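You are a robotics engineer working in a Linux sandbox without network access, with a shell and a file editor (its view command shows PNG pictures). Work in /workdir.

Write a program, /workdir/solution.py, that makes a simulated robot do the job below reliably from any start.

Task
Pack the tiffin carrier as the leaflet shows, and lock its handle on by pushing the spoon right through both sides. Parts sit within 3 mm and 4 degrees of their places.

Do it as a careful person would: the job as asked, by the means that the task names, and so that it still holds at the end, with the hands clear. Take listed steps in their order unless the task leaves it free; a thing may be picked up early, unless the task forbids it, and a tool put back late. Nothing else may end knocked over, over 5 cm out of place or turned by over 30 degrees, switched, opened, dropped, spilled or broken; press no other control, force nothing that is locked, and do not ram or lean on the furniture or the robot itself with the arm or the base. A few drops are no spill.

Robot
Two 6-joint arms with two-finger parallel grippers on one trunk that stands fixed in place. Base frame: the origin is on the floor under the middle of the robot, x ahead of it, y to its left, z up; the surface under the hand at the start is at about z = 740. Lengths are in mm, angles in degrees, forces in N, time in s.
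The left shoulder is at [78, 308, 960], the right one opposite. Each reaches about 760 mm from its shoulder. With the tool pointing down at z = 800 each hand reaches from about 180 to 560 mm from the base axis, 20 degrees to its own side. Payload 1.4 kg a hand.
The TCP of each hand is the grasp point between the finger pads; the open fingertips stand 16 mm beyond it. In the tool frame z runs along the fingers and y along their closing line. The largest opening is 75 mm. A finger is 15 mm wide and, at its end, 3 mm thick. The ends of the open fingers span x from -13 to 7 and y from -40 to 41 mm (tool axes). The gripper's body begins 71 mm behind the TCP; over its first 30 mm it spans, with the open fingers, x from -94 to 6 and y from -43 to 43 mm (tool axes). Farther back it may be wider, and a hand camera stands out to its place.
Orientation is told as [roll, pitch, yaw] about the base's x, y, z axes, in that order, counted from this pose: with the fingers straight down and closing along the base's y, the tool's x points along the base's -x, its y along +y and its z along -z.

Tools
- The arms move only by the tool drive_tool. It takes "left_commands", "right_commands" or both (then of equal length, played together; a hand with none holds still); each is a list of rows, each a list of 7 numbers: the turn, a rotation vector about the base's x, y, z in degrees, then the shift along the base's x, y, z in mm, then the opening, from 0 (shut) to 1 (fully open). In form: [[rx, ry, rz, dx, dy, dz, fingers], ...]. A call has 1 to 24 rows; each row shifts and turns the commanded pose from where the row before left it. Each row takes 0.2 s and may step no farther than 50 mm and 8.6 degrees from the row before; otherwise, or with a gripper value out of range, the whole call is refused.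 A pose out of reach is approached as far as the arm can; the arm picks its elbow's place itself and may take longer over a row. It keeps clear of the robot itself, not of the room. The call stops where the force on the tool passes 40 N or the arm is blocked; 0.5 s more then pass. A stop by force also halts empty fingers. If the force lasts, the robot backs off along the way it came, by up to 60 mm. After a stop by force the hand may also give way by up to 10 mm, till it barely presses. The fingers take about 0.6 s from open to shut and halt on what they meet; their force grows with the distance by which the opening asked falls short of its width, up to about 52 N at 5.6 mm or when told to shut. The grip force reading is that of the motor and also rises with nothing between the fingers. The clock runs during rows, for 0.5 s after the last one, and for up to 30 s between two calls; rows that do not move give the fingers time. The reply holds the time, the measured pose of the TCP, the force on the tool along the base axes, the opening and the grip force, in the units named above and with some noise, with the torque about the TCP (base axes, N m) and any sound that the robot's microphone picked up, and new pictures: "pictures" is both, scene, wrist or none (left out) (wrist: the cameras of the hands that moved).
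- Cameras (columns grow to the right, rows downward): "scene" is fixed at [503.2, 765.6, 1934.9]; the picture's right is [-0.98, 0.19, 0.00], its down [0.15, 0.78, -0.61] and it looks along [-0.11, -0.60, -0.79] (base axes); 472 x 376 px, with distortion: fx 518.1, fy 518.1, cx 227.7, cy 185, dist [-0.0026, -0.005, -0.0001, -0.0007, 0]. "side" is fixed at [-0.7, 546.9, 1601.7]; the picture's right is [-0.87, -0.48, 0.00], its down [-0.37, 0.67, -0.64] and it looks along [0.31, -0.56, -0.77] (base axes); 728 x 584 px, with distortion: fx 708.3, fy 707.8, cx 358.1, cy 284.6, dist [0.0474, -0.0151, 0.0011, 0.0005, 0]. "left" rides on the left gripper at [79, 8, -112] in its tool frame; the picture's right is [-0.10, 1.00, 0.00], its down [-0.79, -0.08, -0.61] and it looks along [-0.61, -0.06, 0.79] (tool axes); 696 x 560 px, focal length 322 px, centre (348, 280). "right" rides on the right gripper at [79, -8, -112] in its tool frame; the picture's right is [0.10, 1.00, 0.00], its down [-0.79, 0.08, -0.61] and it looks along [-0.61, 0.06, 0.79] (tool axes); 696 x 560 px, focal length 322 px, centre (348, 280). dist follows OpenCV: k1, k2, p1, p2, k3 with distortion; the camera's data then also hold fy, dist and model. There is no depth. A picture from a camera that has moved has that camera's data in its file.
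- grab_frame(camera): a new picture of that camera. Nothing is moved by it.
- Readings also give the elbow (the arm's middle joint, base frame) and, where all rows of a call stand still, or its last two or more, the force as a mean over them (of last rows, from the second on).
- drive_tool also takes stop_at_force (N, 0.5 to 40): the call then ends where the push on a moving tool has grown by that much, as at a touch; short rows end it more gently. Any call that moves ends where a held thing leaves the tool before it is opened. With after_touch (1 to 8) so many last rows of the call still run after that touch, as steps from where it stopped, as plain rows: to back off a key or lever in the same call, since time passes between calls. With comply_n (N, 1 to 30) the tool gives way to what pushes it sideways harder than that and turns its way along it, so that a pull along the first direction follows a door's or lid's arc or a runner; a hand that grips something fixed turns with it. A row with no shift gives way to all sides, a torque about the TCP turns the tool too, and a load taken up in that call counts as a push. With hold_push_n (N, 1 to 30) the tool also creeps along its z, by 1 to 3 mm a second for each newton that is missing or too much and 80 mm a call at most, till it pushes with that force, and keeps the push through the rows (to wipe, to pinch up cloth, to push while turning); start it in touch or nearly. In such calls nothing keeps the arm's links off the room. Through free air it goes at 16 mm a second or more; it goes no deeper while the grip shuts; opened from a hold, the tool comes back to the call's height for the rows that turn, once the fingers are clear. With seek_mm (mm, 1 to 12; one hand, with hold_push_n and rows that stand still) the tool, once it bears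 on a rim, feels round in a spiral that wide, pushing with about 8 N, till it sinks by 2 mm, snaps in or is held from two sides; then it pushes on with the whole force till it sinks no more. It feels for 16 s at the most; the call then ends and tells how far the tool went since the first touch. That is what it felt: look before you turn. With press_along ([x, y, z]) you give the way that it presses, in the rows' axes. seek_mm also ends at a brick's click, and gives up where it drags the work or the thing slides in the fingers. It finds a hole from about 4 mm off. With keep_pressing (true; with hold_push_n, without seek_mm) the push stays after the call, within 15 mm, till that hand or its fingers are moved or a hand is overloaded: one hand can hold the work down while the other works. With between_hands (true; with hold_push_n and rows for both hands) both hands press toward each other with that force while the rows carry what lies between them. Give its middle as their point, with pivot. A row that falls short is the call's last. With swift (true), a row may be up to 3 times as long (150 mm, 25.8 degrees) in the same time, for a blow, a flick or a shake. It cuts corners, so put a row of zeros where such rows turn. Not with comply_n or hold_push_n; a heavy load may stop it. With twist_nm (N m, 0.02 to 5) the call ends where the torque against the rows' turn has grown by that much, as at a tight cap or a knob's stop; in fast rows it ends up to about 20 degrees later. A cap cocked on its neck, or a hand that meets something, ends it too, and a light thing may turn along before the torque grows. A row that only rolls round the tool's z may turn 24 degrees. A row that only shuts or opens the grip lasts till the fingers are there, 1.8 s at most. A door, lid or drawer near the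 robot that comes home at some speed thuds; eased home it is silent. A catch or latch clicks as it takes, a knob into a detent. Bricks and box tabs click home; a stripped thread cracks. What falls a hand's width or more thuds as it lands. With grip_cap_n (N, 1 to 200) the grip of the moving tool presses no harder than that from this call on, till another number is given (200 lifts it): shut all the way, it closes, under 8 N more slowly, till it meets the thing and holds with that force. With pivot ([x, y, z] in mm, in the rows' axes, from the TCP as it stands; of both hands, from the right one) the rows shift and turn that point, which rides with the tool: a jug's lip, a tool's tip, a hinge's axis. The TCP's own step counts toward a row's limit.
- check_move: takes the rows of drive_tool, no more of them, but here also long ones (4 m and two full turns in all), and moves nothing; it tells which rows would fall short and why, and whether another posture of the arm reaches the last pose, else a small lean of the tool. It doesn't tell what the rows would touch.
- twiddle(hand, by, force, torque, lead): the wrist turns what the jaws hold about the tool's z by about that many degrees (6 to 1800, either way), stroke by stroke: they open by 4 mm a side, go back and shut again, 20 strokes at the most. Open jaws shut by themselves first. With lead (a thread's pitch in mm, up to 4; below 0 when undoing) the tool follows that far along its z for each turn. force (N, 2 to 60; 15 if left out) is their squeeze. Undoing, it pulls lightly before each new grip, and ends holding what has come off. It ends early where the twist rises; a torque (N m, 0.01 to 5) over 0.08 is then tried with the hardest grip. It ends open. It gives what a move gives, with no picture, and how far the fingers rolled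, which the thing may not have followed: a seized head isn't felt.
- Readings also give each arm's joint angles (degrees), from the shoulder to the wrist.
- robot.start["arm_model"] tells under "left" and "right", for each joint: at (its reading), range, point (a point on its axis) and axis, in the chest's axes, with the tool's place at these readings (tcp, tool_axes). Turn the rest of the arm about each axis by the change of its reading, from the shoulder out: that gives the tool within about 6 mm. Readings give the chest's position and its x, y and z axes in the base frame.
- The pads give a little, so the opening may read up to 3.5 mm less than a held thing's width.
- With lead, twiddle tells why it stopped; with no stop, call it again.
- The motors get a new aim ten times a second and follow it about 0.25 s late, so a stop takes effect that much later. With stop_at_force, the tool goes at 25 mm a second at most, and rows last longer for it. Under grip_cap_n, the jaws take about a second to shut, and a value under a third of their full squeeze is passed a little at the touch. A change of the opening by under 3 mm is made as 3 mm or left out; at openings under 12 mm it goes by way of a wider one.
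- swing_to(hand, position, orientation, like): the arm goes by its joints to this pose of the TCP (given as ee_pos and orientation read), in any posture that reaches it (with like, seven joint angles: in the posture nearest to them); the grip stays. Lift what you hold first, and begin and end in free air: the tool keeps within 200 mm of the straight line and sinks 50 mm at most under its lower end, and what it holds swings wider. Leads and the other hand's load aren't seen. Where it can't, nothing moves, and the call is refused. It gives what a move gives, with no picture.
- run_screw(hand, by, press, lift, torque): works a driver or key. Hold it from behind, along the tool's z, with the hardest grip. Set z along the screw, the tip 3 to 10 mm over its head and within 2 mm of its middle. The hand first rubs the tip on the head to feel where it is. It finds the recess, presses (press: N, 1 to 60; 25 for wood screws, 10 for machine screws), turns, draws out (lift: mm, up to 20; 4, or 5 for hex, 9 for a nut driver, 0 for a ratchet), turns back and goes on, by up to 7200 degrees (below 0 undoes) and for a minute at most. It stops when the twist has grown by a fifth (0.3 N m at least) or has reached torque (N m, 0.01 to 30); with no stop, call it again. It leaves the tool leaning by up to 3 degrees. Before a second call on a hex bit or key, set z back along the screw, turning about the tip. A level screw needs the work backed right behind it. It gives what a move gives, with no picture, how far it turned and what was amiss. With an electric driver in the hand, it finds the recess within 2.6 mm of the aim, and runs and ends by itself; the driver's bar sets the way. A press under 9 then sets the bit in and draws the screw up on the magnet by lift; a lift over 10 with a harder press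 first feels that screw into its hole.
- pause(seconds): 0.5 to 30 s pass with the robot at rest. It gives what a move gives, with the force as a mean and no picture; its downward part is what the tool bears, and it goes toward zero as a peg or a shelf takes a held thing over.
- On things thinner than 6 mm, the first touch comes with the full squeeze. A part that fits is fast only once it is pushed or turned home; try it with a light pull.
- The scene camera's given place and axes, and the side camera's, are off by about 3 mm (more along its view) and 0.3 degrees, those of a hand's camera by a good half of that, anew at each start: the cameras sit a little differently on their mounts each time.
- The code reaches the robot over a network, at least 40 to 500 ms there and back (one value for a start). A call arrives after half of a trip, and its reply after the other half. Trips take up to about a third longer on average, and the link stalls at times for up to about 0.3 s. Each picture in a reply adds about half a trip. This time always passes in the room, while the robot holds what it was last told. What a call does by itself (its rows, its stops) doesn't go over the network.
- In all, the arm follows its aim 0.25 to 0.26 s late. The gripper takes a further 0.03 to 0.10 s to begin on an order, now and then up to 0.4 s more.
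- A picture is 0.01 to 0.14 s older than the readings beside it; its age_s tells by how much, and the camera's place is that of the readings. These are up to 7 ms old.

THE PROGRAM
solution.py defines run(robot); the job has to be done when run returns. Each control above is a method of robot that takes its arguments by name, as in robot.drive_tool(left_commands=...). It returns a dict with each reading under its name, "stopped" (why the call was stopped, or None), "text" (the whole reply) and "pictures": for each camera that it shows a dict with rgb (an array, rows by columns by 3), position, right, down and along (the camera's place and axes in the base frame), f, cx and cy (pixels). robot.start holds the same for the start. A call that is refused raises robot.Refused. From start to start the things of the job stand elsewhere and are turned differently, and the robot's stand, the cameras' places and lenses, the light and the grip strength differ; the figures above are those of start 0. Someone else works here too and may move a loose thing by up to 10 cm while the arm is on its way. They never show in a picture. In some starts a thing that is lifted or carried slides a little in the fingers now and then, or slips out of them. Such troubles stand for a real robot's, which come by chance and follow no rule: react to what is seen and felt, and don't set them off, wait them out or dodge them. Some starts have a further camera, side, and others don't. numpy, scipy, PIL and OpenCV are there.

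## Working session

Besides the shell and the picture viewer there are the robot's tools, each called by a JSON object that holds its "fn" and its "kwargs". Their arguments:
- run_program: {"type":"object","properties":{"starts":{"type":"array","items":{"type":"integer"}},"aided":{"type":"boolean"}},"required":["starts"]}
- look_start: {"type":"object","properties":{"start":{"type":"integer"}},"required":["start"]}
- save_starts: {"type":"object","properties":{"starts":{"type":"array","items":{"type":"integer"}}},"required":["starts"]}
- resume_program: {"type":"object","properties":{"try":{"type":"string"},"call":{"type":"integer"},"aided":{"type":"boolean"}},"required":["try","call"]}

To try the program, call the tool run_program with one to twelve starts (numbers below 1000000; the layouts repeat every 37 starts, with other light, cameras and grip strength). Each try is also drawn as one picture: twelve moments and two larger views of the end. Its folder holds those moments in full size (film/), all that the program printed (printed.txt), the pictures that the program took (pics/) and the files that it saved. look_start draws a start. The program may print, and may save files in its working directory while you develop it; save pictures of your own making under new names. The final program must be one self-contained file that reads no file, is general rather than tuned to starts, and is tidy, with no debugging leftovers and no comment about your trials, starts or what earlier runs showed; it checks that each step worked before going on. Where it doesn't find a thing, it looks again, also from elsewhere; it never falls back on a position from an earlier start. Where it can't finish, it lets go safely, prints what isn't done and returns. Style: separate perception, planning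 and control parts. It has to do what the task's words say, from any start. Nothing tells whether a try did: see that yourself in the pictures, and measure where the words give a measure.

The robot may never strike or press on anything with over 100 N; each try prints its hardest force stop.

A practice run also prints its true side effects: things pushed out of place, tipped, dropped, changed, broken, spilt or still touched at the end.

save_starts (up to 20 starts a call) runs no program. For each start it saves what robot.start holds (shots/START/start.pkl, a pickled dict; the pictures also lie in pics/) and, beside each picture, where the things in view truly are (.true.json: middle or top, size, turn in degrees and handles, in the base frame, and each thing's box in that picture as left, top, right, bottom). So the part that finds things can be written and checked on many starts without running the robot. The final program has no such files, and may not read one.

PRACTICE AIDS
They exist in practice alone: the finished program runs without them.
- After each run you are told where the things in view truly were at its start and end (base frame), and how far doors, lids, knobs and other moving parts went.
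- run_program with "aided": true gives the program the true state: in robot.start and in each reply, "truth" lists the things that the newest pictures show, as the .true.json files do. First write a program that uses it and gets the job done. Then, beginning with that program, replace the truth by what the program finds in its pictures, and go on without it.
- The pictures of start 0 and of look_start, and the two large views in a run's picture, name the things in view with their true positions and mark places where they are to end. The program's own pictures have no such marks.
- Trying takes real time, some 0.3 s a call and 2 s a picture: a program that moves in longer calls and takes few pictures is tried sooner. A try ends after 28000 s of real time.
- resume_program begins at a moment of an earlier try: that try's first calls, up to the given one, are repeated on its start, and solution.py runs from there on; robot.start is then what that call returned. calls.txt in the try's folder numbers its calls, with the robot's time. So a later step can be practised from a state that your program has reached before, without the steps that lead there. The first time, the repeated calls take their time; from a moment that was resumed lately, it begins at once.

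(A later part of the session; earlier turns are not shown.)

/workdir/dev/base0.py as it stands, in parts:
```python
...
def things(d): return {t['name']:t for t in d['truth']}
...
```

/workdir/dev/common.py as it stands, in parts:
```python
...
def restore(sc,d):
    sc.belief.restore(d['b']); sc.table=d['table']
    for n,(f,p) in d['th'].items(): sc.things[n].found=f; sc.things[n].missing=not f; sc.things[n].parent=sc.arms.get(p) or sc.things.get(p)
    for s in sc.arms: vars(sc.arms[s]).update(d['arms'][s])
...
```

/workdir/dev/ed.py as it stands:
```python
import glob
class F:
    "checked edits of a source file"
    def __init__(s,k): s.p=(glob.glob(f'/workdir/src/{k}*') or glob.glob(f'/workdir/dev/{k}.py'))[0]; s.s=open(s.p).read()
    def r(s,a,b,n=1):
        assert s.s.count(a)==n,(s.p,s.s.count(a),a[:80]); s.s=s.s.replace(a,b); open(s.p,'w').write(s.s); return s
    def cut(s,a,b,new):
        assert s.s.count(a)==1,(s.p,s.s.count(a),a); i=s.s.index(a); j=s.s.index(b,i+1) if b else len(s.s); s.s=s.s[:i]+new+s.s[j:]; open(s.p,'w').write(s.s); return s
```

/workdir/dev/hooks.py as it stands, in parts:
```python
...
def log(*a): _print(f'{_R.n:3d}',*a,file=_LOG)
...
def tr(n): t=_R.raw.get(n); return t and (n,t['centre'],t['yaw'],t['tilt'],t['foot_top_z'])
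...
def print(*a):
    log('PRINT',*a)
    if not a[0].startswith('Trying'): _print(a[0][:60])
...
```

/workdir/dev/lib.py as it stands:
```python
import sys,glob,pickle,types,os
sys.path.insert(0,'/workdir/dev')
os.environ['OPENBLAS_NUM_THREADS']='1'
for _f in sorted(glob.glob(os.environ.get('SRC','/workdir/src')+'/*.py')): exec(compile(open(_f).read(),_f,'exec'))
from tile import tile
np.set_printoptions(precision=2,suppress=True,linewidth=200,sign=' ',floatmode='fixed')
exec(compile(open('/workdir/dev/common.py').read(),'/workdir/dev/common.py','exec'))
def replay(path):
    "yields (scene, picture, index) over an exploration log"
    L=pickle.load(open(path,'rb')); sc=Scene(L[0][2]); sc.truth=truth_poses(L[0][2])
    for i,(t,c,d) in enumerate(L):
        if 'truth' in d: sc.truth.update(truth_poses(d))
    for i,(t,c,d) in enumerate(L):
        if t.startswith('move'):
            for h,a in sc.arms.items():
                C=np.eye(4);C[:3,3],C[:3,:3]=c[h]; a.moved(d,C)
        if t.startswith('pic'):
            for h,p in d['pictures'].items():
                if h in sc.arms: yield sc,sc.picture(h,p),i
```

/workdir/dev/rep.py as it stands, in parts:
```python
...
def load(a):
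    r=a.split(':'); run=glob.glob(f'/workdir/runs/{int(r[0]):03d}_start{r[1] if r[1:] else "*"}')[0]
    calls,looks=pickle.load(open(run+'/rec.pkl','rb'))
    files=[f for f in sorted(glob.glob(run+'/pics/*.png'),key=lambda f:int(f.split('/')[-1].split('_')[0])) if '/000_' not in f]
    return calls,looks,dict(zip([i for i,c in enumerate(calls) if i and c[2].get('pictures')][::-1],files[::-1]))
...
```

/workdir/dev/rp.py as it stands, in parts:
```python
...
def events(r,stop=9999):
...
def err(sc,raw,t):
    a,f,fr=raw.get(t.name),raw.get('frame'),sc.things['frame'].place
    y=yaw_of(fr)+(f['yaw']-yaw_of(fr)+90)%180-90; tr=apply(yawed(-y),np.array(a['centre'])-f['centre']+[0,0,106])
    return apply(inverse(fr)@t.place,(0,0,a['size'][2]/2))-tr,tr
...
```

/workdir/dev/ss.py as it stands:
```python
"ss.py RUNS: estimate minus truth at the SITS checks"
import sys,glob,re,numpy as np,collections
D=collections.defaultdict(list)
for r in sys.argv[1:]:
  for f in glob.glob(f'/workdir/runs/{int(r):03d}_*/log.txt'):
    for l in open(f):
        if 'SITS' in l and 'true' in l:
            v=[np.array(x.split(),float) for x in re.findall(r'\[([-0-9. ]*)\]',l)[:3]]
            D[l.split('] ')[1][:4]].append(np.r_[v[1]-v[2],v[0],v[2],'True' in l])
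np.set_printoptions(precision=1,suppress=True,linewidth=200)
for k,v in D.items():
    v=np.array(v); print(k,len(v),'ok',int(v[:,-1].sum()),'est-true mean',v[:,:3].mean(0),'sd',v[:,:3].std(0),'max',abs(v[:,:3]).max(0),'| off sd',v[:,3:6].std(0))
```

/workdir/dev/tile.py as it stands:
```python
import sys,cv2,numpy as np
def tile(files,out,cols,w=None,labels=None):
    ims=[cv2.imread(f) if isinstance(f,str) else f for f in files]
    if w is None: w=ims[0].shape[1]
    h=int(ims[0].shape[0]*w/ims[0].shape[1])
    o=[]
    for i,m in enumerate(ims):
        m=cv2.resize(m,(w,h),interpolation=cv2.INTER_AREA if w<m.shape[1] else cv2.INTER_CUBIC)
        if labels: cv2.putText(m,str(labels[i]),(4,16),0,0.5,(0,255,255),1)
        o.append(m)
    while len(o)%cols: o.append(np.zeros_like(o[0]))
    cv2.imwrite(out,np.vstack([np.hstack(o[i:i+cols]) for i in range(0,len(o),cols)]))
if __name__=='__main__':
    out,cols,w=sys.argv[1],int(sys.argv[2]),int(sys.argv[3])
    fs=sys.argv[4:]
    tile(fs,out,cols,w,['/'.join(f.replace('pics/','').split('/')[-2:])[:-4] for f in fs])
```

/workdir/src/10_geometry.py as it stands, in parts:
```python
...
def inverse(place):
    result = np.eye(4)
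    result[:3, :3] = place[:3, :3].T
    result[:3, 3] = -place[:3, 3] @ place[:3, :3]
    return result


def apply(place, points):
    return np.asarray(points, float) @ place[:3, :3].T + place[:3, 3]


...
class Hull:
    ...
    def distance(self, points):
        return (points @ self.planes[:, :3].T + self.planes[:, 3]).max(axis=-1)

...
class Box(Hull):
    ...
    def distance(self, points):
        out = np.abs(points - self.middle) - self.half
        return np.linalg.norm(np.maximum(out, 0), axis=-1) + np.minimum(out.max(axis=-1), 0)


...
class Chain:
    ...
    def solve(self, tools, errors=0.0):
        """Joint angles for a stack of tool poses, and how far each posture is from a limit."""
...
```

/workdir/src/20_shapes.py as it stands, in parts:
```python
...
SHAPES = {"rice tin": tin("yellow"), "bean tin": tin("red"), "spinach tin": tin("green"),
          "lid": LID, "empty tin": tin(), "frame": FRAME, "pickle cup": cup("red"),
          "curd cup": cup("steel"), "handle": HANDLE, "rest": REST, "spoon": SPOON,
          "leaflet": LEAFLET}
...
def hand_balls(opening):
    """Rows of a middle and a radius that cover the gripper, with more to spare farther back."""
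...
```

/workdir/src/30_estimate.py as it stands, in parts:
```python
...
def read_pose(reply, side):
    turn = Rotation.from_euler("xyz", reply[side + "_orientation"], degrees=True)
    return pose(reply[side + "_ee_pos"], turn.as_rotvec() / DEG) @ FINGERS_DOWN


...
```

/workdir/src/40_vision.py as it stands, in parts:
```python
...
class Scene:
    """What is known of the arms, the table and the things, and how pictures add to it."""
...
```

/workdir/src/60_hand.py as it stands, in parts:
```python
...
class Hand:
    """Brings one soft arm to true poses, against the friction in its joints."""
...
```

```bash
cd /workdir && dev/lq 21:104 165 208
```

```text
165 look r pick 80 fram 58 e [289.3 -191.1 13.2] t0 true [287.5 -192.1 13] t0 166 slide r[1.3 1.4 0.3]
167 look r pick 74 curd 69 fram 60 e [289.4 -190.9 13.2] t0 true [287.5 -192.1 13] t0 168 slide r[0.9 1 0.1]
169 look r pick 64 curd 68 fram 60 e [289.6 -190.6 13.2] t0 true [287.5 -192.1 13] t0 170 R [0.3 0.7 -0.2] 171 fingers r 0 -> 40.2 55.1
172 TEXT stopped in row 4 (right hand): the held thing left the tool; the commanded pose is now the measured one
173 PRINT Trying again: the right arm stopped short. 174 travel r[1.6 -1.7 -1.5] 175 fingers r 75 -> 75 0.1 176 travel r[1.6 -1.1 -0.3]
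177 look r pick 46 curd 72 lid 69 fram 64 empt 85 hand 55 spoo 84 
177 PLAN pickle cup right 37 direct yaw 180 t0 way [0 0 50] 178 fingers r 60 -> 60 0.1 179 travel r[-0.6 0.6 0.2]
180 look r pick 14 lid 64 e [281.5 -188.9 39.2] t1 true [287.6 -188.2 13] t0
180 PRINT Trying again: the pickle cup is not where it was. 181 fingers r 75 -> 75 0.1 182 travel r[1.1 -0.1 0]
183 look r pick 51 curd 74 lid 67 fram 66 empt 85 hand 59 spoo 84 
183 PLAN pickle cup right 37 direct yaw 180 t0 way [0 0 50] 184 fingers r 60 -> 60 0.2 185 travel r[-1.1 -0.3 0.5]
186 look r pick 11 empt 67 lid 64 e [281.3 -189 39.2] t1.5 true [287.6 -188.2 13] t0
186 PRINT Trying again: the pickle cup is not where it was. 187 fingers r 75 -> 75 0.1 188 travel r[0.7 0 1]
189 look r pick 48 curd 76 lid 67 fram 61 empt 86 hand 62 spoo 83 
189 PLAN pickle cup right 37 direct yaw 180 t0 way [0 0 50] 190 fingers r 60 -> 60 0 191 travel r[-1.7 -0.6 -0.7]
192 look r pick 11 empt 65 lid 64 e [281.2 -189 39.2] t1.9 true [287.6 -188.2 13] t0
192 PRINT Trying again: the pickle cup is not where it was. 193 fingers r 75 -> 75 0 194 travel r[-0.7 3.4 0.5]
195 look r pick 54 curd 67 lid 66 fram 64 empt 84 hand 52 spoo 83 
195 PLAN pickle cup right 37 direct yaw 180 t0 way [0 0 50] 196 fingers r 60 -> 60 0 197 travel r[0.6 1.4 0.5]
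198 look r pick 12 empt 63 lid 64 e [281.1 -189 39.2] t2.2 true [287.6 -188.2 13] t0
198 PRINT Trying again: the pickle cup is not where it was. 199 fingers r 75 -> 75 0 200 travel r[1 -0.2 0.4]
201 look r pick 48 curd 75 lid 67 fram 65 empt 85 hand 59 spoo 82 
201 PLAN pickle cup right 37 direct yaw 180 t0 way [0 0 50] 202 fingers r 60 -> 60 0 203 travel r[0.3 1.1 -0.6]
204 look r pick 14 empt 63 lid 68 e [281 -188.9 39.2] t2.6 true [287.6 -188.2 13] t0
204 PRINT Trying again: the pickle cup is not where it was.
204 PRINT Stopped: the pickle cup would not go into its place. Not done: pickle cup curd cup lid handle spoon. 205 travel l[-0.4 -1.5 -0.3] 206 fingers r 75 -> 75 0 207 travel r[0.6 0.6 2.1] 207 END sim 416.9 real 543 
```

```bash
cd /workdir && cat dev/view.py | head -30; cat dev/slips.py; dev/lq 21:92 22 52; dev/lq 21:102 395 425
```

```text
from lib import *
# view.py RUN[:start] cols w  call[,thing,mm[,x,y,z]] ...  overlays of recorded looks
r=sys.argv[1].split(":"); run=glob.glob(f"/workdir/runs/{int(r[0]):03d}_start{r[1] if r[1:] else chr(42)}")[0]
calls,looks=pickle.load(open(run+'/rec.pkl','rb')); sc=Scene(calls[0][2]); ims=[];lab=[]
files=[f for f in sorted(glob.glob(run+'/pics/*.png'),key=lambda f:int(f.split('/')[-1].split('_')[0])) if '/000_' not in f]
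files=dict(zip([i for i,c in enumerate(calls) if i and c[2].get('pictures')][::-1],files[::-1]))
for a in sys.argv[4:]:
    a=a.split(','); L=min(looks,key=lambda l:abs(l['n']-int(a[0])))
    arm=sc.arms[L['side']]; arm.opening=L['opening']
    pic=Picture(arm,{**calls[L['n']][2]['pictures'][L['side']],'rgb':cv2.imread(files[L['n']])[...,::-1].copy()},[])
    pic.camera=next(sc.viewpoints); pic.camera.restart(L['cam'],np.zeros(6))
    for n,t in sc.things.items():
        t.found=n in L['things']
        if t.found: t.restart(L['things'][n],np.zeros(6))
    if len(a)>1: ims.append(zoom(sc,pic,[n for n in SHAPES if n.startswith(a[1])][0],[float(v) for v in a[3:]] or (0,0,20),float(a[2])))
    else: ims.append(overlay(sc,pic))
    lab.append(f"{L['n']} {L['side']}")
tile(ims,'/workdir/v/a.png',int(sys.argv[2]),int(sys.argv[3]),lab)
from lib import *
for r in sorted(glob.glob('../runs/'+sys.argv[1]+'_*')):
    if not os.path.exists(r+'/rec.pkl'): continue
    calls,_=pickle.load(open(r+'/rec.pkl','rb')); o=[]; t0=0; n=0
    for i,(k,kw,d) in enumerate(calls):
        if k!='drive_tool': continue
        h=list(kw)[0][:-9]; rows=np.array(kw[h+'_commands'])
        if len(rows)==2 and rows[0,6]==0 and abs(rows[:,:6]).max()<1e-3: t0=d['time']; z0=d[h+'_ee_pos'][2]; n+=1; i0=i
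        if 'left the tool' in d['text']: o.append(f"{i}:#{n} +{i-i0} {d['time']-t0:.1f}s dz{d[h+'_ee_pos'][2]-z0:.0f}")
    print(r[9:].replace('_start',':'),n,'|',*o)
22 look r  e [-235.9 -143.1 22.3] t0 true [-236.2 -141.3 22] t0 23 slide r[1.1 -1.6 0.9]
24 look r lid 58  e [-235.9 -142.5 22.2] t0 true [-236.2 -141.3 22] t0 25 slide r[1.3 -0.1 1.1]
26 look r lid 64  e [-235.7 -142.3 22.2] t0 true [-236.2 -141.3 22] t0 27 R [-3 1.1 -0.9] 28 R [0.7 -1.2 1.4] 29 R [-0.5 0.8 -0.3] 30 fingers r 0 -> 3.5 59.3 31 slide r[1.2 1.1 0.2]
32 look r  e [-239 -142.5 48.5] t0.8 true [-240.1 -143.5 50] t1
32 PLAN rice tin right 23 direct yaw 155 t40 way [0 -70 86]
33 TEXT stopped in row 10 (right hand): the held thing left the tool; the commanded pose is now the measured one
34 PRINT Trying again: the right arm stopped short. 35 travel r[1.2 0 2.9] 36 fingers r 75 -> 74.9 0.1 37 travel r[0.3 -0 1.7] 38 fingers l 75 -> 74.9 0.1 39 travel l[2.2 -2.1 -0.2]
40 look l lid? 14 empt 68 pick 40 fram 53  41 travel l[3 -4.2 -1.3]
42 look l empt 84 fram 52 hand 40 spoo 73  43 travel l[1.6 0.6 -1.1]
44 look l empt 75 curd 67 fram 51 spoo 68  44 search rice tin 3 0.00 [316 81 831] 86 ('rice tin' [243 106 775] -10 18 [732 819]) 45 travel l[1.7 0.4 0.8] 46 travel r[-0 -0.8 2.6]
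47 look r curd 84 empt 85 pick 72 lid 58 fram 60 hand 49 spoo 75  48 travel r[-2.1 -0.8 2.2]
49 look r empt 91 pick 69 fram 66 spoo 84  50 travel r[-0.7 0.1 1.2]
51 look r empt 87 lid 57 fram 59 hand 44 spoo 86  51 search rice tin 6 0.00 [316 81 830] 86 ('rice tin' [243 106 775] -10 18 [732 819])
51 PRINT Trying again: the rice tin is nowhere to be seen. 52 travel r[-1 -0.1 0.8] 
395 look r hand 59 spoo 65  e [-144.6 -198.9 34.8] t0 true [-145.6 -198.7 34] t0 yaw -18.1/-18 396 R [-2.2 -0.5 0.1] 397 R [-0.8 1.4 1.7] 398 R [-0.2 0.2 -0.2] 399 slide r[1.1 1.3 1.8]
400 look r hand 63  e [-144.5 -198.9 34.7] t0 true [-145.6 -198.7 34] t0 yaw -18.1/-18 401 R [-1.2 -1 0.2] 402 R [1.1 0.8 0.2] 403 R [1.9 -1.3 -1] 404 R [1.3 0.2 0.3] 405 fingers r 0 -> 15.2 59.8 406 slide r[2 1.6 2.7]
407 look r hand 62  e [-147.8 -199.6 64.3] t1 true [-148.4 -198.6 64] t1 yaw -17.9/-18
407 PLAN handle right 16 direct yaw 180 t40 way [0 0 42]
408 TEXT stopped in row 5 (right hand): the held thing left the tool; the commanded pose is now the measured one
409 PRINT Trying again: the right arm stopped short. 410 travel r[0.1 -1.3 0.9] 411 fingers r 75 -> 75 0.1 412 travel r[0.9 -0.6 0.9] 413 travel l[0.7 2.2 -0.3]
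414 look l fram 53 lid 73 hand? 2 spoo 71  415 travel l[1.4 2.7 0.6]
416 look l fram 59 lid 83 hand? 6 spoo 80  417 travel l[2.1 2.7 0.3]
418 look l fram 54 lid 73 hand? 7 spoo 82  418 search handle 3 0.00 [396 59 838] 35 ('handle' [403 -4 756] -126 103 [732 779]) 419 travel l[-1.1 2.5 -0.9] 420 travel r[-0.6 -0.9 1.2]
421 look r fram 72 hand? 2 spoo 70  422 travel r[-1.3 -0.8 0.5]
423 look r fram 62 lid 74 spoo 92  424 travel r[-1 -0.3 1.8]
425 look r fram 58 lid 77 hand? 2 spoo 84  425 search handle 6 0.00 [396 58 838] 35 ('handle' [403 -4 756] -126 103 [732 779])
425 PRINT Trying again: the handle is nowhere to be seen. 
```

```bash
cd /workdir/dev && python3 slips.py '0[12]*' | grep '#' ; python3 view.py 21:91 3 330 249,curd,80 256,curd,80 272,curd,80 && cp ../v/a.png ../v/b.png && python3 view.py 21:92 2 500 40 51 && cp ../v/a.png ../v/c.png && python3 view.py 21:102 2 500 416 425 && python3 -c "
import cv2,numpy as np
I=[cv2.imread('/workdir/v/'+n+'.png') for n in 'bca']; W=max(i.shape[1] for i in I)
cv2.imwrite('/workdir/v/a.png',np.vstack([np.pad(i,((0,0),(0,W-i.shape[1]),(0,0))) for i in I]))"
```

```text
14:4 6 | 122:#4 +1 1.9s dz33
19:4 12 | 131:#4 +1 1.9s dz28
19:40 11 | 222:#5 +25 46.0s dz100 294:#7 +1 1.5s dz27
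19:43 12 | 82:#3 +3 3.9s dz60 190:#7 +1 1.2s dz29
19:44 5 | 117:#3 +25 57.6s dz107 121:#3 +29 66.9s dz91
20:47 16 | 210:#6 +3 5.2s dz95
20:51 13 | 25:#1 +1 1.4s dz32
20:52 14 | 258:#8 +3 4.4s dz135
21:102 12 | 408:#12 +3 4.2s dz98
21:103 13 | 277:#9 +1 1.6s dz29
21:104 5 | 172:#5 +1 2.0s dz26
21:92 1 | 33:#1 +3 5.2s dz87
```

View /workdir/v/a.png

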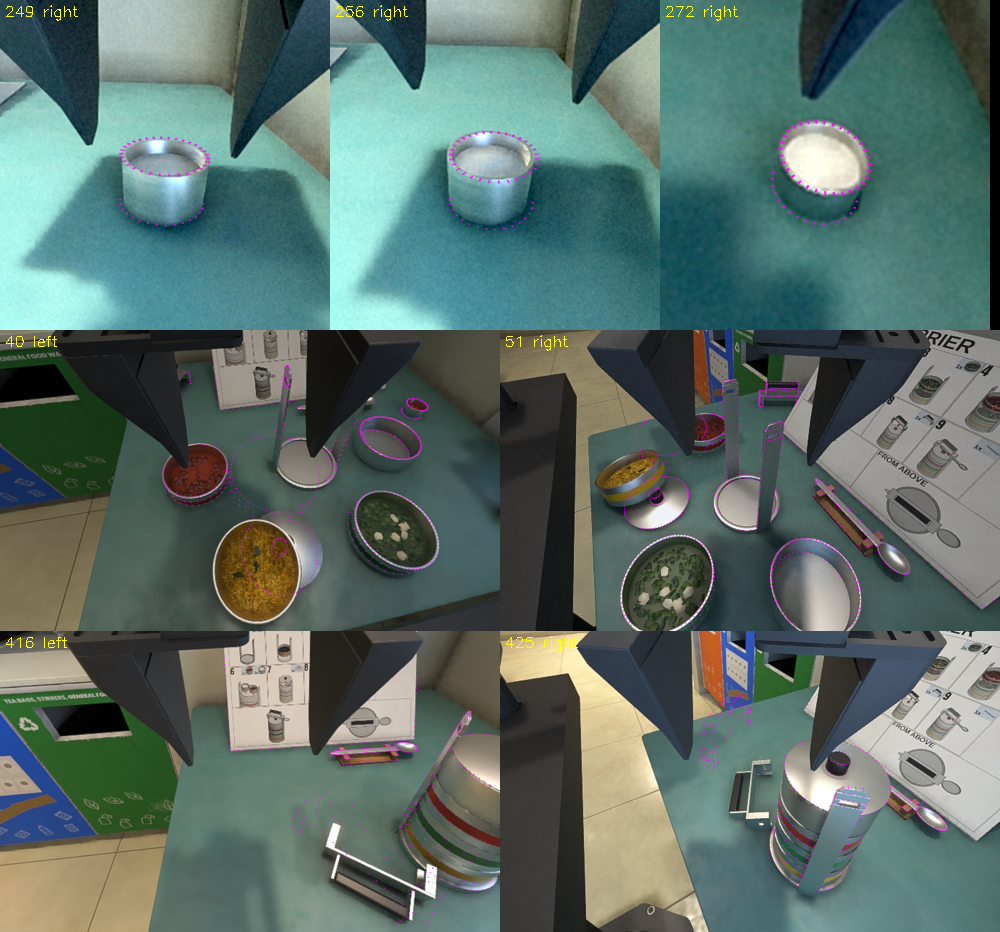

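```bash
cd /workdir && dev/lq 21:101 80 94 | cut -c1-330; dev/lq 21:90 102 114 | cut -c1-330;  dev/lq 21:101 355 378 | cut -c1-300
```

```text
80 look r fram 72 lid 80 e [1.5 1.5 69.9] t0.2 true [0.9 2 69] t0 81 R [0.3 0.2 0.4]
82 look r fram 72 lid 79 e [1.3 1.5 69.8] t0.1 true [0.9 2 69] t0 83 R [-1.5 1 -0] 84 R [-1 0.3 -0.2] 85 R [-0.5 1.1 -0.1] 86 R [-0.1 0.3 0]
87 look r fram 73 lid 79 e [1.5 1.3 69.6] t0.2 true [0.9 1.1 69] t0 88 fingers r 17 -> 16.9 0.1 89 slide r[-0.2 -1 -1.1]
90 look r fram 71 lid 81 hand 60  91 travel r[-1.6 -2.6 -0.5] 92 fingers r 75 -> 74.9 0 93 travel r[0.1 -1.7 0.4]
94 look r fram 63 empt 80 pick 59 hand 51 spoo 87  e [1.3 1.2 69.4] t0.2 true [0.9 1.1 69] t0
94 SITS False [1.2 1.4 0.1] spinac est [1.2 1.4 69.1] t0 true [0.9 1.1 69] t0
94 PLAN spinach tin right 28 direct yaw 200 t10 way [0 -70 16] 
102 R [-0.1 -0.9 0.3]
103 look r fram 74 lid 71 spoo 93 e [-0.1 1.3 70.5] t0.1 true [-0.3 2.2 70] t0 104 R [0.4 -0.7 1] 105 R [1.5 -1.4 -0] 106 R [0.5 0.5 -0.2]
107 look r fram 75 lid 72 spoo 93 e [-1.3 1.2 70] t0.2 true [-1.9 1.1 70] t0 108 fingers r 17 -> 16.7 0.1 109 slide r[1.1 0.6 -0.3]
110 look r fram 72 lid 69 spoo 83  111 travel r[0.9 -0.4 0.7] 112 fingers r 75 -> 74.7 0.1 113 travel r[0.5 -0.4 -0.5]
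114 look r fram 62 empt 69 curd 33 hand 49  e [-1.5 0.9 69.3] t0.1 true [-1.9 1.1 69] t0
114 SITS False [-1.6 1.1 0.1] spinac est [-1.6 1.1 69.1] t0 true [-1.9 1.1 69] t0
114 PLAN spinach tin right 29 direct yaw 200 t10 way [0 -70 16] 
355 R [1.6 -0.1 5.1] 356 R [1.2 0.2 4.7] 357 R [1.3 0.2 4.6] 358 R [0.7 1.2 4.7]
359 look r curd 54 fram 61 empt 77 pick 88 lid 75  e [-25.8 2.2 157.2] t0.8 true [-26.1 1.6 157] t1 360 R [1 0.2 4.8] 361 R [0.9 -0.1 4.4] 362 R [1.4 -0.5 4.4] 363 R [0.9 -0 3.5] 364 R [0.2 1.2 4.1] 365 R [0.8 0.5 3.9]
366 look r curd 52 fram 62 empt 77 pick 89 lid 74  e [-26 1.6 156.6] t0.6 true [-27.1 0.6 157] t1 367 R [1 1.2 10.6] 368 R [1.1 0.9 10.3] 369 R [0.7 1.3 9.3] 370 R [0.3 1.8 9.2] 371 R [0.4 1.9 9.3] 372 R [0 2.3 8.8]
372 PRINT Trying again: something holds the right hand back.
374 PRINT Trying again: something is in the way of the right hand.
376 PRINT Trying again: something is in the way of the right hand.
378 PRINT Trying again: something is in the way of the right hand.
378 PLAN curd cup right 31 direct yaw 15 t7 way [0 0 50] 
```

```bash
cd /workdir && dev/lq 21:101 340 354 | cut -c1-300; dev/lq 21:101 379 440 'look|est|PRINT|SITS|PLAN|fing'| cut -c1-200 | head -20;  dev/lq 21:101 66 79 | cut -c1-330; cd dev; python3 view.py 21:101 3 330 348,curd,160 352,curd,160 366,curd,160
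```

```text
341 travel r[3 -1 2.2]
342 look r curd 61 fram 67 empt 83 lid 79 spoo 77  e [-23.8 3.9 197.2] t0.8 true [-24.2 2.7 197] t1 343 R [0.5 -0.4 0.3] 344 slide r[0.6 -0.6 3.9]
345 look r curd 57 fram 58 empt 79 pick 91 lid 76  e [-24.2 1.4 157.6] t0.5 true [-24.1 0.7 158] t1 346 R [1.4 0.4 6.6] 347 R [2.6 -0.6 7.2] 348 R [1.3 1.2 6.4] 349 R [1.1 0.6 5.8] 350 R [1.2 0.2 5.5] 351 R [1.5 0.2 5.9]
352 look r curd 54 fram 59 empt 81 pick 90 lid 74  e [-25.9 2.6 158] t1.2 true [-26.1 1.6 158] t1 353 R [1.4 0.3 5.6] 354 R [-0.2 1.4 4.8] 
380 look r curd 61 fram 67 empt 77 pick 90 lid 77 spoo 79  e [-22.5 0.2 180.5] t1.1 true [-23 -0.2 180] t2
386 PRINT Trying again: something holds the right hand back.
390 look r curd 58 lid 72 fram 80 hand 59 e [-52.6 -127.9 40.9] t2 true [-52.4 -127.9 41] t3
397 look r curd 77 lid 69 fram 81 hand 62 e [-60.9 -125.8 19.1] t1 true [-60.5 -126.3 22] t2
399 look r curd 78 fram 81 lid 69 hand 63 e [-61.4 -124.2 10.6] t0.3 true [-60.6 -124.3 13] t1 400 fingers r 50 -> 50.2 0.1
402 look r curd 83 fram 79 lid 71 hand 58
402 PLAN curd cup right 30 direct yaw 180 t30 way [0 0 50] 403 fingers r 60 -> 60.1 0
405 look r curd 75 lid 76 fram 81 empt 22 e [-60.2 -124.2 13] t0 true [-60.6 -124.3 13] t0
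407 look r curd 55 lid 72 e [-60.2 -124.3 13] t0 true [-60.6 -124.3 13] t0
411 look r curd 54 lid 69 e [-60.2 -124.3 13] t0 true [-60.6 -124.3 13] t0 415 fingers r 0 -> 41.1 50
417 look r curd 54 lid 71 fram 77 e [-62.5 -122.1 39.7] t0.8 true [-61.7 -122.4 40] t1
417 PLAN curd cup right 22 direct yaw 180 t30 way [0 0 50]
419 look r curd 53 fram 78 empt 68 pick 61 lid 77 hand 60  e [-24.5 2.5 198.4] t0.5 true [-24.2 2.7 198] t0
422 look r fram 76 empt 67 lid 77  e [-21.6 1.2 153.7] t0.3 true [-21.1 0.9 154] t1
424 look r fram 78 empt 70 lid 76  e [-23.4 0.8 150.9] t0.1 true [-22.1 0.8 151] t0
430 look r fram 77 empt 67 lid 77  e [-24.5 0.8 145.5] t0.3 true [-24.1 0.7 146] t0 431 fingers r 50 -> 50.2 0.1
433 look r fram 76 empt 71 curd 86 lid 79 hand 54 
433 PRINT Stopped: the curd cup would not go into its place. Not done: curd cup lid handle spoon. 434 fingers l 75 -> 74.9 0.1 436 fingers r 75 -> 74.9 0.1 
66 look r fram 67 lid 74 hand 64 e [-1.5 -67.8 85.8] t0.5 true [-1.5 -67.2 85] t1 67 R [0.1 -0.1 -1.2] 68 slide r[1.5 1.8 1.2]
69 look r fram 65 lid 81 hand 47 e [-1.7 -27.6 86.1] t0.3 true [-2.6 -27.2 85] t0 70 slide r[1.1 1.2 1.9]
71 look r fram 71 lid 80 e [-0.1 1.8 86.8] t0.3 true [-1.1 1.9 86] t0 72 slide r[-2.2 1.3 0.6]
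73 look r fram 69 lid 81 e [1.3 -0.2 78.4] t0.1 true [1 0.1 78] t0 74 R [-0.3 0.6 1.5]
75 look r fram 71 lid 79 e [0.4 0.9 77.5] t0.2 true [-0.1 1 77] t0 76 R [0.3 0.4 -0] 77 R [-0.2 1.7 0.3] 78 R [-0.4 1.3 -0.2] 79 R [0.2 0.3 0.4] 
```

View /workdir/v/a.png

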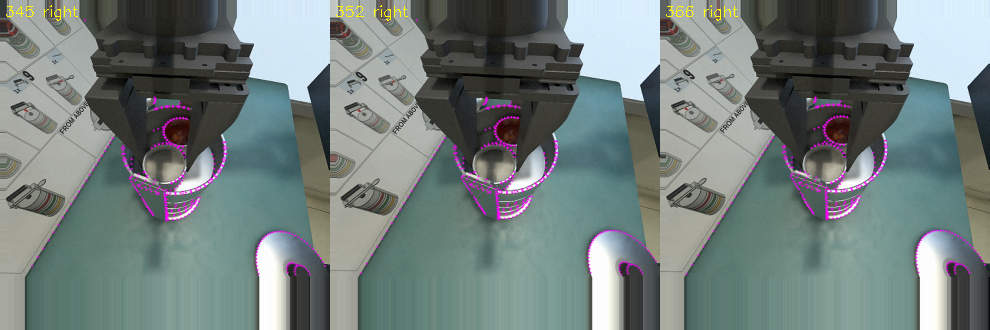

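```bash
cd /workdir/dev && cat > t.py <<'E'
from lib import *
calls,looks=pickle.load(open('/workdir/runs/021_start101/rec.pkl','rb'))
for L in looks:
    if L['n'] in (345,352,366):
        T=inverse(L['tool'])@L['things']['frame']
        print(L['n'],apply(T,[(56.5,-8,212),(56.5,8,212),(-56.5,0,212)]).round(1).tolist(), 'cup in tool',(inverse(L['tool'])@L['things']['curd cup'])[:3,3])
        B=hand_balls(41)
        for n in ('frame','empty tin','pickle cup'):
            d=np.min([s.distance(apply(inverse(L['things'][n])@L['tool'],B[:,:3]))-B[:,3] for s in SHAPES[n].solids],0); print('  ',n,d.min().round(1),B[d.argmin()])
for i in (345,351,358,365,372,374): 
    d=calls[i][2]
    if 'right_joint angles' in d: print(i,d['right_joint angles'],d['right_contact_force'],d['right_torque'])
print(np.array(calls[0][2]['arm_model']['right']['range']).tolist())
E
python3 t.py; W=300 ./lg 21:101 325 341 'PLAN'
```

```text
345 [[-68.6, -30.2, -44.5], [-72.7, -14.7, -45.2], [37.8, 6.5, -32.1]] cup in tool [-1.63  0.36 31.07]
   frame 2.4 [-63.64 -20.50 -42.00   3.66]
   empty tin 7.1 [  6.00  23.62  10.00   1.75]
   pickle cup 13.9 [-17.19 -20.50   3.00   1.89]
352 [[-69.4, -31.4, -45.0], [-73.5, -15.9, -45.5], [36.8, 5.7, -31.5]] cup in tool [-1.51  0.43 31.13]
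   frame 3.5 [-63.64 -20.50 -42.00   3.66]
   empty tin 5.2 [  6.00  23.62  10.00   1.75]
   pickle cup 14.4 [-17.19 -20.50   3.00   1.89]
366 [[-69.9, -31.1, -45.7], [-74.0, -15.7, -46.4], [36.4, 5.9, -33.2]] cup in tool [-1.53  0.48 31.15]
   frame 3.3 [-78.17 -20.50 -52.00   4.17]
   empty tin 5.5 [  6.00  23.62  10.00   1.75]
   pickle cup 13.9 [-17.19 -20.50   3.00   1.89]
351 [24.1, 28.3, 0.0, 84.3, 62.2, 83.8, 101.5] [2.5, 0.7, 7.3] [-0.59, 0.23, 0.07]
358 [24.3, 28.7, 0.0, 84.0, 62.7, 84.0, 101.7] [2.8, 1.9, 10.3] [-0.89, 0.29, 0.04]
365 [24.3, 29.1, 0.0, 83.7, 63.0, 83.9, 101.6] [0.7, 0.0, 12.7] [-1.13, 0.31, 0.0]
372 [24.3, 28.8, 0.0, 84.5, 62.0, 83.8, 101.8] [1.3, 0.1, 21.6] [-1.9, 0.53, -0.03]
374 [24.4, 28.7, 0.0, 84.3, 63.1, 83.8, 101.9] [4.3, 1.0, 17.5] [-1.52, 0.42, 0.08]
[[-148.0, 173.0], [-88.0, 118.0], [0.0, 0.0], [2.0, 175.0], [-88.0, 88.0], [2.0, 178.0], [-118.0, 118.0]]
327 PLAN curd cup right 44 direct yaw 15 tilt 6 way [0 0 50] cpu 2.2
339 PLAN curd cup right 38 direct yaw 15 tilt 7 way [0 0 50] cpu 0
```

```bash
cd /workdir/dev && cat > t.py <<'E'
from lib import *
import re
for r,a,b,n1,n2 in (('101',56,94,'rice tin','spinach tin'),('90',80,114,'rice tin','spinach tin')):
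  calls,looks=pickle.load(open(f'/workdir/runs/021_start{r}/rec.pkl','rb'))
  for L in looks:
    if a<=L['n']<=b and (L['merits'].get('frame')):
        F=inverse(L['things']['frame']); m=L['merits']
        print(L['n'],(F@L['things'][n1])[:3,3].round(1),(F@L['things'][n2])[:3,3].round(1),*[round(m[k] or 0,2) for k in ('frame',n1,n2)])
B=[]
for run in sorted(glob.glob('/workdir/runs/021_*')):
    if '101' in run: continue
    calls,_=pickle.load(open(run+'/rec.pkl','rb')); EV,_=pickle.load(open(run+'/ev.pkl','rb')); sc=Scene(calls[0][2])
    R={int(l.split()[0]) for l in open(run+'/log.txt') if ' rattle ' in l}
    for n,o,name,a,k in EV:
        if name=='read' and n in R:
            arm=sc.arms[o[1]]; q=arm.chain.solve(read_pose(calls[n][2],o[1])[None])[0][0]; w=arm.chain.weight_torques
            B.append(q-a[0]-Hand.COMPLIANCE*(w(q,a[1],a[2])-w(q)))
B=np.array(B); print(len(B)); print(np.percentile(B,[0.2,1,5,50,95,99,99.8],axis=0))
E
python3 t.py
```

```text
56 [ 0.30  0.40  8.10] [ 124.40 -159.80    0.20] 0.7 0.84 0.85
58 [ 0.30  0.40  8.10] [ 124.40 -159.80    0.10] 0.77 0.82 0.79
63 [ 0.30  0.40  8.10] [ 123.30 -154.60   24.40] 0.69 0.85 0.86
66 [ 0.30  0.30  8.10] [ -1.70 -67.80  63.80] 0.67 0.91 0.85
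69 [ 0.30  0.30  8.10] [ -1.70 -27.60  64.10] 0.65 0 0.88
71 [ 0.30  0.30  8.10] [-0.10  1.90 64.80] 0.71 0.73 0.75
73 [ 0.30  0.30  8.10] [ 1.20 -0.20 56.40] 0.69 0 0.77
75 [ 0.30  0.30  8.10] [  0.30   1.00  55.50] 0.71 0.78 0.73
80 [ 0.30  0.30  8.10] [  1.50   1.50  47.90] 0.72 0 0.76
82 [ 0.30  0.30  8.10] [  1.30   1.40  47.80] 0.72 0 0.76
87 [ 0.30  0.30  8.10] [  1.40   1.30  47.60] 0.73 0 0.77
90 [ 0.30  0.30  8.10] [  1.00   1.20  47.50] 0.71 0 0.78
94 [ 0.30  0.40  8.10] [  1.20   1.20  47.40] 0.63 0.76 0.88
81 [-0.80 -0.10  8.10] [183.60 -50.40   0.10] 0.69 0.8 0.75
86 [-0.70 -0.10  8.10] [182.50 -50.60  25.50] 0.72 0.8 0.83
88 [-0.70 -0.10  8.20] [ -1.30 -70.90  62.80] 0.65 0.92 0.85
91 [-0.70 -0.10  8.20] [ -1.00 -29.40  63.30] 0.67 0.77 0.88
93 [-0.70 -0.10  8.20] [ 0.20 -0.20 62.90] 0.74 0.5 0.76
95 [-0.80 -0.10  8.20] [ 0.10 -0.10 56.30] 0.72 0.5 0.76
99 [-0.80 -0.10  8.10] [-0.70  1.70 48.60] 0.75 0.48 0.79
103 [-0.80 -0.10  8.10] [-0.00  1.30 48.50] 0.74 0 0.77
107 [-0.80 -0.10  8.10] [-1.40  1.20 48.00] 0.75 0.51 0.79
110 [-0.90 -0.00  8.10] [-1.30  1.10 47.60] 0.72 0.61 0.73
114 [-0.80  0.00  8.20] [-1.50  1.00 47.30] 0.62 0.73 0.73
1202
[[-0.95 -0.87 -1.96 -3.81 -2.13 -0.71]
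 [-0.75 -0.75 -1.62 -3.38 -1.90 -0.58]
 [-0.51 -0.50 -0.98 -1.38 -0.43 -0.44]
 [-0.03  0.00  0.19 -0.08 -0.01 -0.05]
 [ 0.34  0.77  1.47  0.71  0.35  0.34]
 [ 0.47  1.08  2.46  1.32  0.46  0.63]
 [ 0.59  1.25  2.98  1.59  0.58  0.81]]
```

```bash
cd /workdir && python3 dev/ss.py 21 | cut -c1-110; grep -h "SITS.*spoon" runs/0{19,20,21}_*/log.txt | sed -E 's/.*SITS (.).*est \[ *([-0-9.]+) +([-0-9.]+) +([-0-9.]+).*true \[ *([-0-9.]+) +([-0-9.]+).*/\1 \2,\3,\4 : \5,\6/' | paste - - - ; dev/lq 21:98 428 440 | cut -c1-150; dev/lq 21:103 517 530 | cut -c1-150
```

```text
rice 11 ok 11 est-true mean [-0.   0.1  0.1] sd [0.4 0.4 0.1] max [0.9 0.8 0.2] | off sd [0.6 0.3 0.1]
spin 15 ok 11 est-true mean [-0.1  0.1  0.1] sd [0.5 0.4 0.1] max [0.9 1.  0.2] | off sd [0.9 0.7 0.1]
bean 13 ok 11 est-true mean [-0.4  0.2  0.1] sd [0.5 0.5 0.1] max [1.2 1.1 0.3] | off sd [0.7 0.7 0.1]
empt 13 ok 11 est-true mean [-0.4  0.4  0.2] sd [0.7 0.4 0.1] max [1.8 1.  0.3] | off sd [0.8 0.5 0.1]
pick 11 ok 10 est-true mean [-0.3  0.2  0.1] sd [0.4 0.5 0.1] max [1.3 1.  0.3] | off sd [0.8 0.7 0.1]
curd 9 ok 8 est-true mean [-1.   0.9  0.2] sd [0.5 0.3 0.1] max [1.6 1.2 0.4] | off sd [0.8 0.6 0.1]
lid  8 ok 8 est-true mean [-0.2  0.3  0.2] sd [0.5 0.3 0.1] max [1.1 0.8 0.3] | off sd [0.4 0.9 0.1]
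hand 8 ok 7 est-true mean [0.1 0.1 0.3] sd [0.6 0.4 0.3] max [1.1 0.8 0.8] | off sd [2.7 1.1 1. ]
spoo 8 ok 7 est-true mean [-0.8 -0.2  0.3] sd [1.4 0.7 0.2] max [3.1 1.3 0.6] | off sd [2.2 1.  0.2]
T 16.3,-0.4,191.2 : 17.2,-0.5	F 15.5,-1.4,191.6 : 15.3,0.6	F 15.9,-2.6,190.0 : 17.2,-0.5
T 17.1,-0.5,190.6 : 18.8,1.0	T 18.0,-1.1,191.5 : 18.0,0.7	F 21.4,-0.9,190.0 : 21.9,-1.2
T 17.1,-0.7,191.0 : 16.3,-0.7	T 16.6,0.3,191.4 : 16.9,1.8	F 13.5,-0.6,191.5 : 15.0,-0.5
T 16.2,0.5,191.6 : 15.8,0.1	T 16.5,-1.5,191.2 : 17.0,-1.1	F 14.8,-0.3,191.2 : 14.9,-0.3
T 16.5,0.4,191.5 : 16.4,1.0	T 16.4,-1.4,191.5 : 16.3,-0.1	T 17.1,1.2,191.6 : 19.2,1.7
T 17.0,-0.7,191.4 : 16.6,0.4	T 17.8,-0.1,191.1 : 17.7,-0.5	F 22.8,1.9,191.0 : 25.9,1.1
T 15.3,0.7,191.6 : 15.6,0.9	T 18.3,-0.5,191.0 : 20.5,-0.7	T 15.7,-0.6,191.5 : 14.9,-0.6
428 look l fram 66 lid 58 hand 55 spoo 51 e [27.2 -0.2 192.8] t0.1 true [31.2 0.7 195] t1 yaw -0/0
429 look r fram 61 hand 66 spoo 78  e [28.2 1.2 192.2] t0 true [31.2 0.7 195] t1 yaw -0.2/0 430 R [0.9 -0.7 -0.4]
431 look l fram 64 lid 57 hand 57 spoo 50 e [17.3 1.5 190.4] t0.4 true [20.5 -0.7 193] t1 yaw -0.2/0
432 look r fram 62 hand 66 spoo 70  e [17.2 0.3 190.5] t0.4 true [20.5 -0.7 193] t1 yaw -0.3/0 433 fingers r 45 -> 44.9 0.1 434 slide r[-0.5 -1.2 -0.2
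435 look r fram 61 lid 79 hand 64 spoo 65  436 travel l[-0.8 -1 1]
437 look l lid 56 hand 59 spoo 56  e [18.3 -0.5 191] t0.4 true [20.5 -0.7 191] t0 yaw -0.4/0
437 SITS True [1.2 -0.5 -0] spoon est [18.3 -0.5 191] t0.4 true [20.5 -0.7 191] t0 yaw -0.4/0
437 DONE spoon t 976.9
437 PRINT The carrier is packed and its handle is locked on. 438 travel l[0.7 -1.8 0.7] 439 fingers r 75 -> 74.9 0.1 440 travel r[-4 1.2 -2.2] 440 END
517 look l fram 55 lid 57 hand 62 spoo 67  e [27.1 1 192.3] t0.3 true [28.6 1.9 194] t1 yaw -0.1/0
518 look r fram 65 hand 72 spoo 82  e [26.9 1.7 192.3] t0.3 true [28.6 1.9 194] t1 yaw -0.1/0 519 R [0.1 0.1 -0.4]
520 look l fram 57 lid 59 hand 62 spoo 66  e [16.7 -0.4 190.7] t0.4 true [19.2 1.7 192] t1 yaw 0.3/0
521 look r fram 66 hand 72 spoo 77  e [16.9 1 190.5] t0.4 true [19.2 1.7 192] t1 yaw 0.1/0 522 fingers r 45 -> 45.1 0 523 slide r[-0.1 -0.4 -0.3]
524 look r fram 66 lid 73 hand 68 spoo 86  525 travel l[-1.3 -0.5 -0.9]
526 look l fram 70 lid 69 hand 60 spoo 69 e [17.1 1.2 191.6] t0.3 true [19.2 1.7 191] t0 yaw 0.1/0
526 SITS True [0 1.2 0.6] spoon est [17.1 1.2 191.6] t0.3 true [19.2 1.7 191] t0 yaw 0.1/0
526 DONE spoon t 1133.2
526 PRINT The carrier is packed and its handle is locked on. 527 travel l[-2.6 -1.1 0.3] 528 fingers r 75 -> 75 0 529 travel r[0.5 1.5 -0.5] 529 END s
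```

```bash
cd /workdir && dev/lq 21:98 385 427 'look|est|fing' | cut -c1-130 | sed -E 's/ t[0-9.]+//g'; cd dev; python3 view.py 21:98 3 340 432,spoon,70,69,0,8 435,spoon,70,69,0,8 437,spoon,70,69,0,8 431,spoon,70,-80,0,6 435,spoon,70,-80,0,6 437,spoon,70,-80,0,6
```

```text
391 fingers r 0 -> 29 53.2
393 look r fram 65 spoo 62 e [-50.4 173.6 44.8] true [-51.8 170.9 46] yaw 43.1/43
395 look r fram 62 hand 68 spoo 68  e [167.4 1 193.2] true [169.5 1.6 195] yaw 0.2/0
398 look l fram 65 empt 74 lid 36 hand 59 spoo 84 e [167 0.5 191.7] true [170.8 0.1 194] yaw -0/0
399 look r fram 57 hand 68 spoo 69  e [167 0.4 191.3] true [170.8 0.1 194] yaw 0.1/0
402 look l fram 62 lid 58 hand 65 spoo 77 e [154.2 12.5 193.8] true [159.5 -0.5 196] yaw 3.5/0
403 look r fram 59 hand 63 spoo 70  e [155.3 -0.9 193.5] true [159.5 -0.5 196] yaw -0/0
405 look l fram 63 lid 56 hand 58 spoo 76 e [141.2 -0.4 193.7] true [145.2 -0.9 196] yaw 0.1/0
406 look r fram 55 hand 71 spoo 69  e [141.5 -0.6 193.3] true [145.2 -0.9 196] yaw 0.1/0
408 look l fram 64 lid 55 hand 58 spoo 65 e [121.4 -1.7 192.5] true [126.1 -1.7 195] yaw 0.2/0
409 look r fram 56 hand 67 spoo 73  e [122.1 -1.1 192.1] true [126.1 -1.7 195] yaw 0.1/0
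411 look l fram 62 lid 57 hand 59 spoo 56 e [102.4 -2 192.3] true [106.9 -2.5 194] yaw 0.2/0
412 look r fram 63 hand 64 spoo 78  e [103.2 -1.4 191.8] true [106.9 -2.5 194] yaw 0.1/0
414 look l fram 63 lid 58 hand 58 spoo 59 e [83.2 -1.1 193] true [86.4 -1.8 195] yaw 0.1/0
415 look r fram 61 hand 62 spoo 73  e [83.2 -1.4 192.8] true [86.4 -1.8 195] yaw -0.1/0
417 look l fram 60 lid 56 hand 58 spoo 50 e [63.5 -1.6 192.5] true [67.2 -2.6 195] yaw 0.3/0
418 look r fram 63 hand 63 spoo 75  e [64 -1.6 192.2] true [67.2 -2.6 195] yaw 0.3/0
420 look l fram 62 lid 57 hand 61 spoo 50 e [45.1 0.2 190.9] true [48.1 -1.9 194] yaw -0.1/0
421 look r fram 62 hand 66 spoo 72  e [44.9 -0.8 190.8] true [48.1 -1.9 194] yaw 0.1/0
425 look l fram 64 lid 59 hand 58 spoo 49 e [42 -0.1 192.8] true [45.2 -1.7 195] yaw 0.1/0
426 look r fram 60 hand 65 spoo 72  e [42.3 -0.9 192.8] true [45.2 -1.7 195] yaw -0/0 
```

View /workdir/v/a.png

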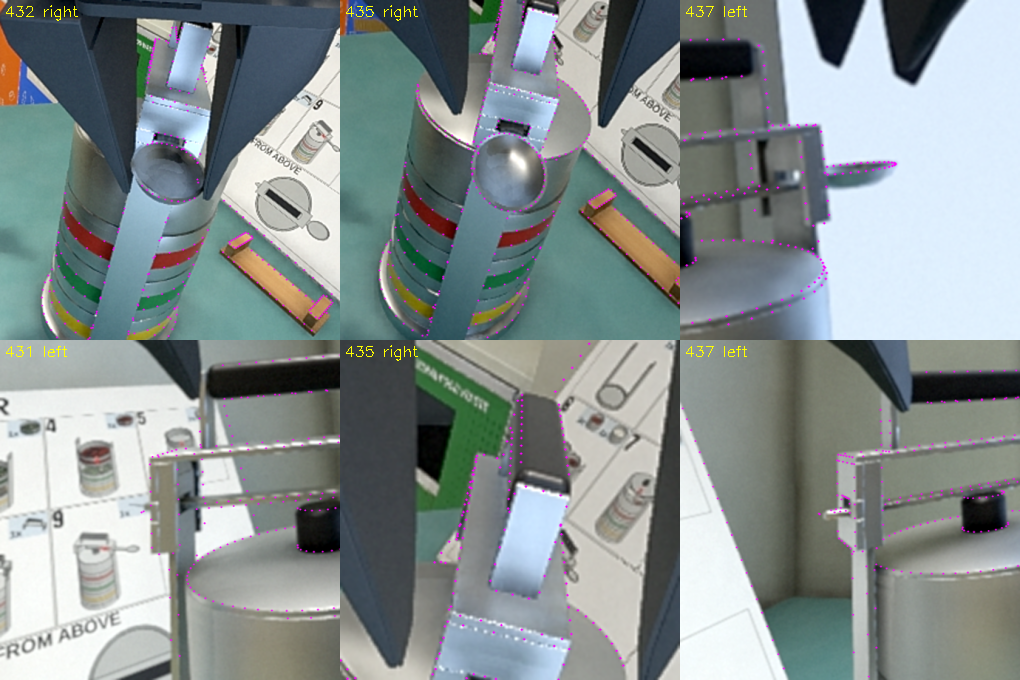

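```bash
cd /workdir/dev && cat > sp.py <<'E'
"sp.py RUN:start...: replays the spoon's part from the saved state; errors while watched and at the end"
from rp import *
def ev2(r):
    r=r.split(':'); run=f"/workdir/runs/{int(r[0]):03d}_start{r[1]}"
    n0=[int(l.split()[0]) for l in open(run+'/log.txt') if 'DONE handle' in l][0]
    return events(':'.join(r),begin=n0)
def one(r):
    E=[]
    for n,name,a,res,sc,raw in ev2(r):
        if name!='observe': continue
        t=sc.things['spoon']; e,tr=err(sc,raw,t)
        if t.holder and tr[2]>180 and tr[0]<160: E.append(e)
    return f"{r} {np.mean(E,0).round(1)} end {e.round(1)}",np.r_[np.mean(E,0),e]
if __name__=='__main__':
    R=Pool(2).map(one,sys.argv[1:])
    if not os.environ.get('Q'): print('\n'.join(r[0] for r in R))
    A=np.array([r[1] for r in R]); print('mean',A.mean(0),'rms',np.sqrt((A**2).mean(0)))
E
python3 - <<'E'
from ed import F
F('rp').r("def events(r,stop=9999):","def events(r,stop=9999,begin=0):").r("""    files=[f for f in sorted(glob""","""    if begin: restore(sc,pickle.load(open(run+f'/state{begin}.pkl','rb'))); EV=[e for e in EV if e[0]>begin]
    files=[f for f in sorted(glob""")
E
grep -n "def dump" -A14 common.py; S="21:90 21:94 21:97 21:98 21:99 21:100 21:103 20:47 20:51 20:52 20:56 20:58 20:59 20:68"; echo $S > /tmp/S; timeout 550 python3 sp.py $S
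```

```text
40:def dump(job,path):
41-    import pickle
42-    sc=job.scene
43-    pickle.dump(dict(b=sc.belief.saved(),table=sc.table,th={n:(t.found,t.holder or (t.parent and 'frame')) for n,t in sc.things.items()},
44-      arms={s:{k:getattr(a,k) for k in ('load','load_at','joints','command','opening','mount','torques','pull')} for s,a in sc.arms.items()},
45-      hands={s:dict(bias=h.bias,opening=h.opening) for s,h in job.hands.items()},
46-      start={k:({c:{x:y for x,y in p.items() if x!='rgb'} for c,p in v.items()} if k=='pictures' else v) for k,v in _R.start.items()}),open(path,'wb'))
47-def restore(sc,d):
48-    sc.belief.restore(d['b']); sc.table=d['table']
49-    for n,(f,p) in d['th'].items(): sc.things[n].found=f; sc.things[n].missing=not f; sc.things[n].parent=sc.arms.get(p) or sc.things.get(p)
50-    for s in sc.arms: vars(sc.arms[s]).update(d['arms'][s])
51-def resumed(robot):
52-    import pickle,base64,zlib
53-    d=pickle.loads(zlib.decompress(base64.b64decode(STATE))); robot.start=d['start']; robot.calls[0]=('start',{},d['start']); robot.last={**d['start'],**robot.last}; job=Job(robot)
54-    restore(job.scene,d)
21:90 [-0.40 -0.90 -0.30] end [ 0.50 -1.00  0.40]
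21:94 [-0.20 -0.50 -0.90] end [ 0.10  0.30  0.10]
21:97 [-3.80  0.30 -0.90] end [-0.60 -0.20  0.60]
21:98 [-3.60  1.50 -2.50] end [-2.10  0.20 -0.00]
21:99 [ 0.60 -0.80 -0.50] end [-0.80 -0.30  0.60]
21:100 [-0.90 -0.60 -1.20] end [-1.00 -1.00  0.40]
21:103 [ 1.30 -0.60 -0.10] end [-1.30  0.70  0.20]
20:47 [-0.30  0.00 -0.50] end [-1.80 -1.30 -0.20]
20:51 [-1.40 -1.90 -1.00] end [-0.30 -2.10  0.60]
20:52 [-1.10  1.10 -1.90] end [ 0.90  0.30  0.10]
20:56 [ 0.30 -1.00 -0.40] end [-1.00 -0.90  0.50]
20:58 [ 0.60 -0.50  0.00] end [-0.60 -1.20 -0.20]
20:59 [-0.40  0.50 -1.10] end [-0.30 -0.50  0.20]
20:68 [ 0.50 -0.30 -0.30] end [ 0.30 -0.50  0.60]
mean [-0.63 -0.26 -0.83 -0.57 -0.53  0.28] rms [ 1.57  0.89  1.07  1.00  0.92  0.40]
```

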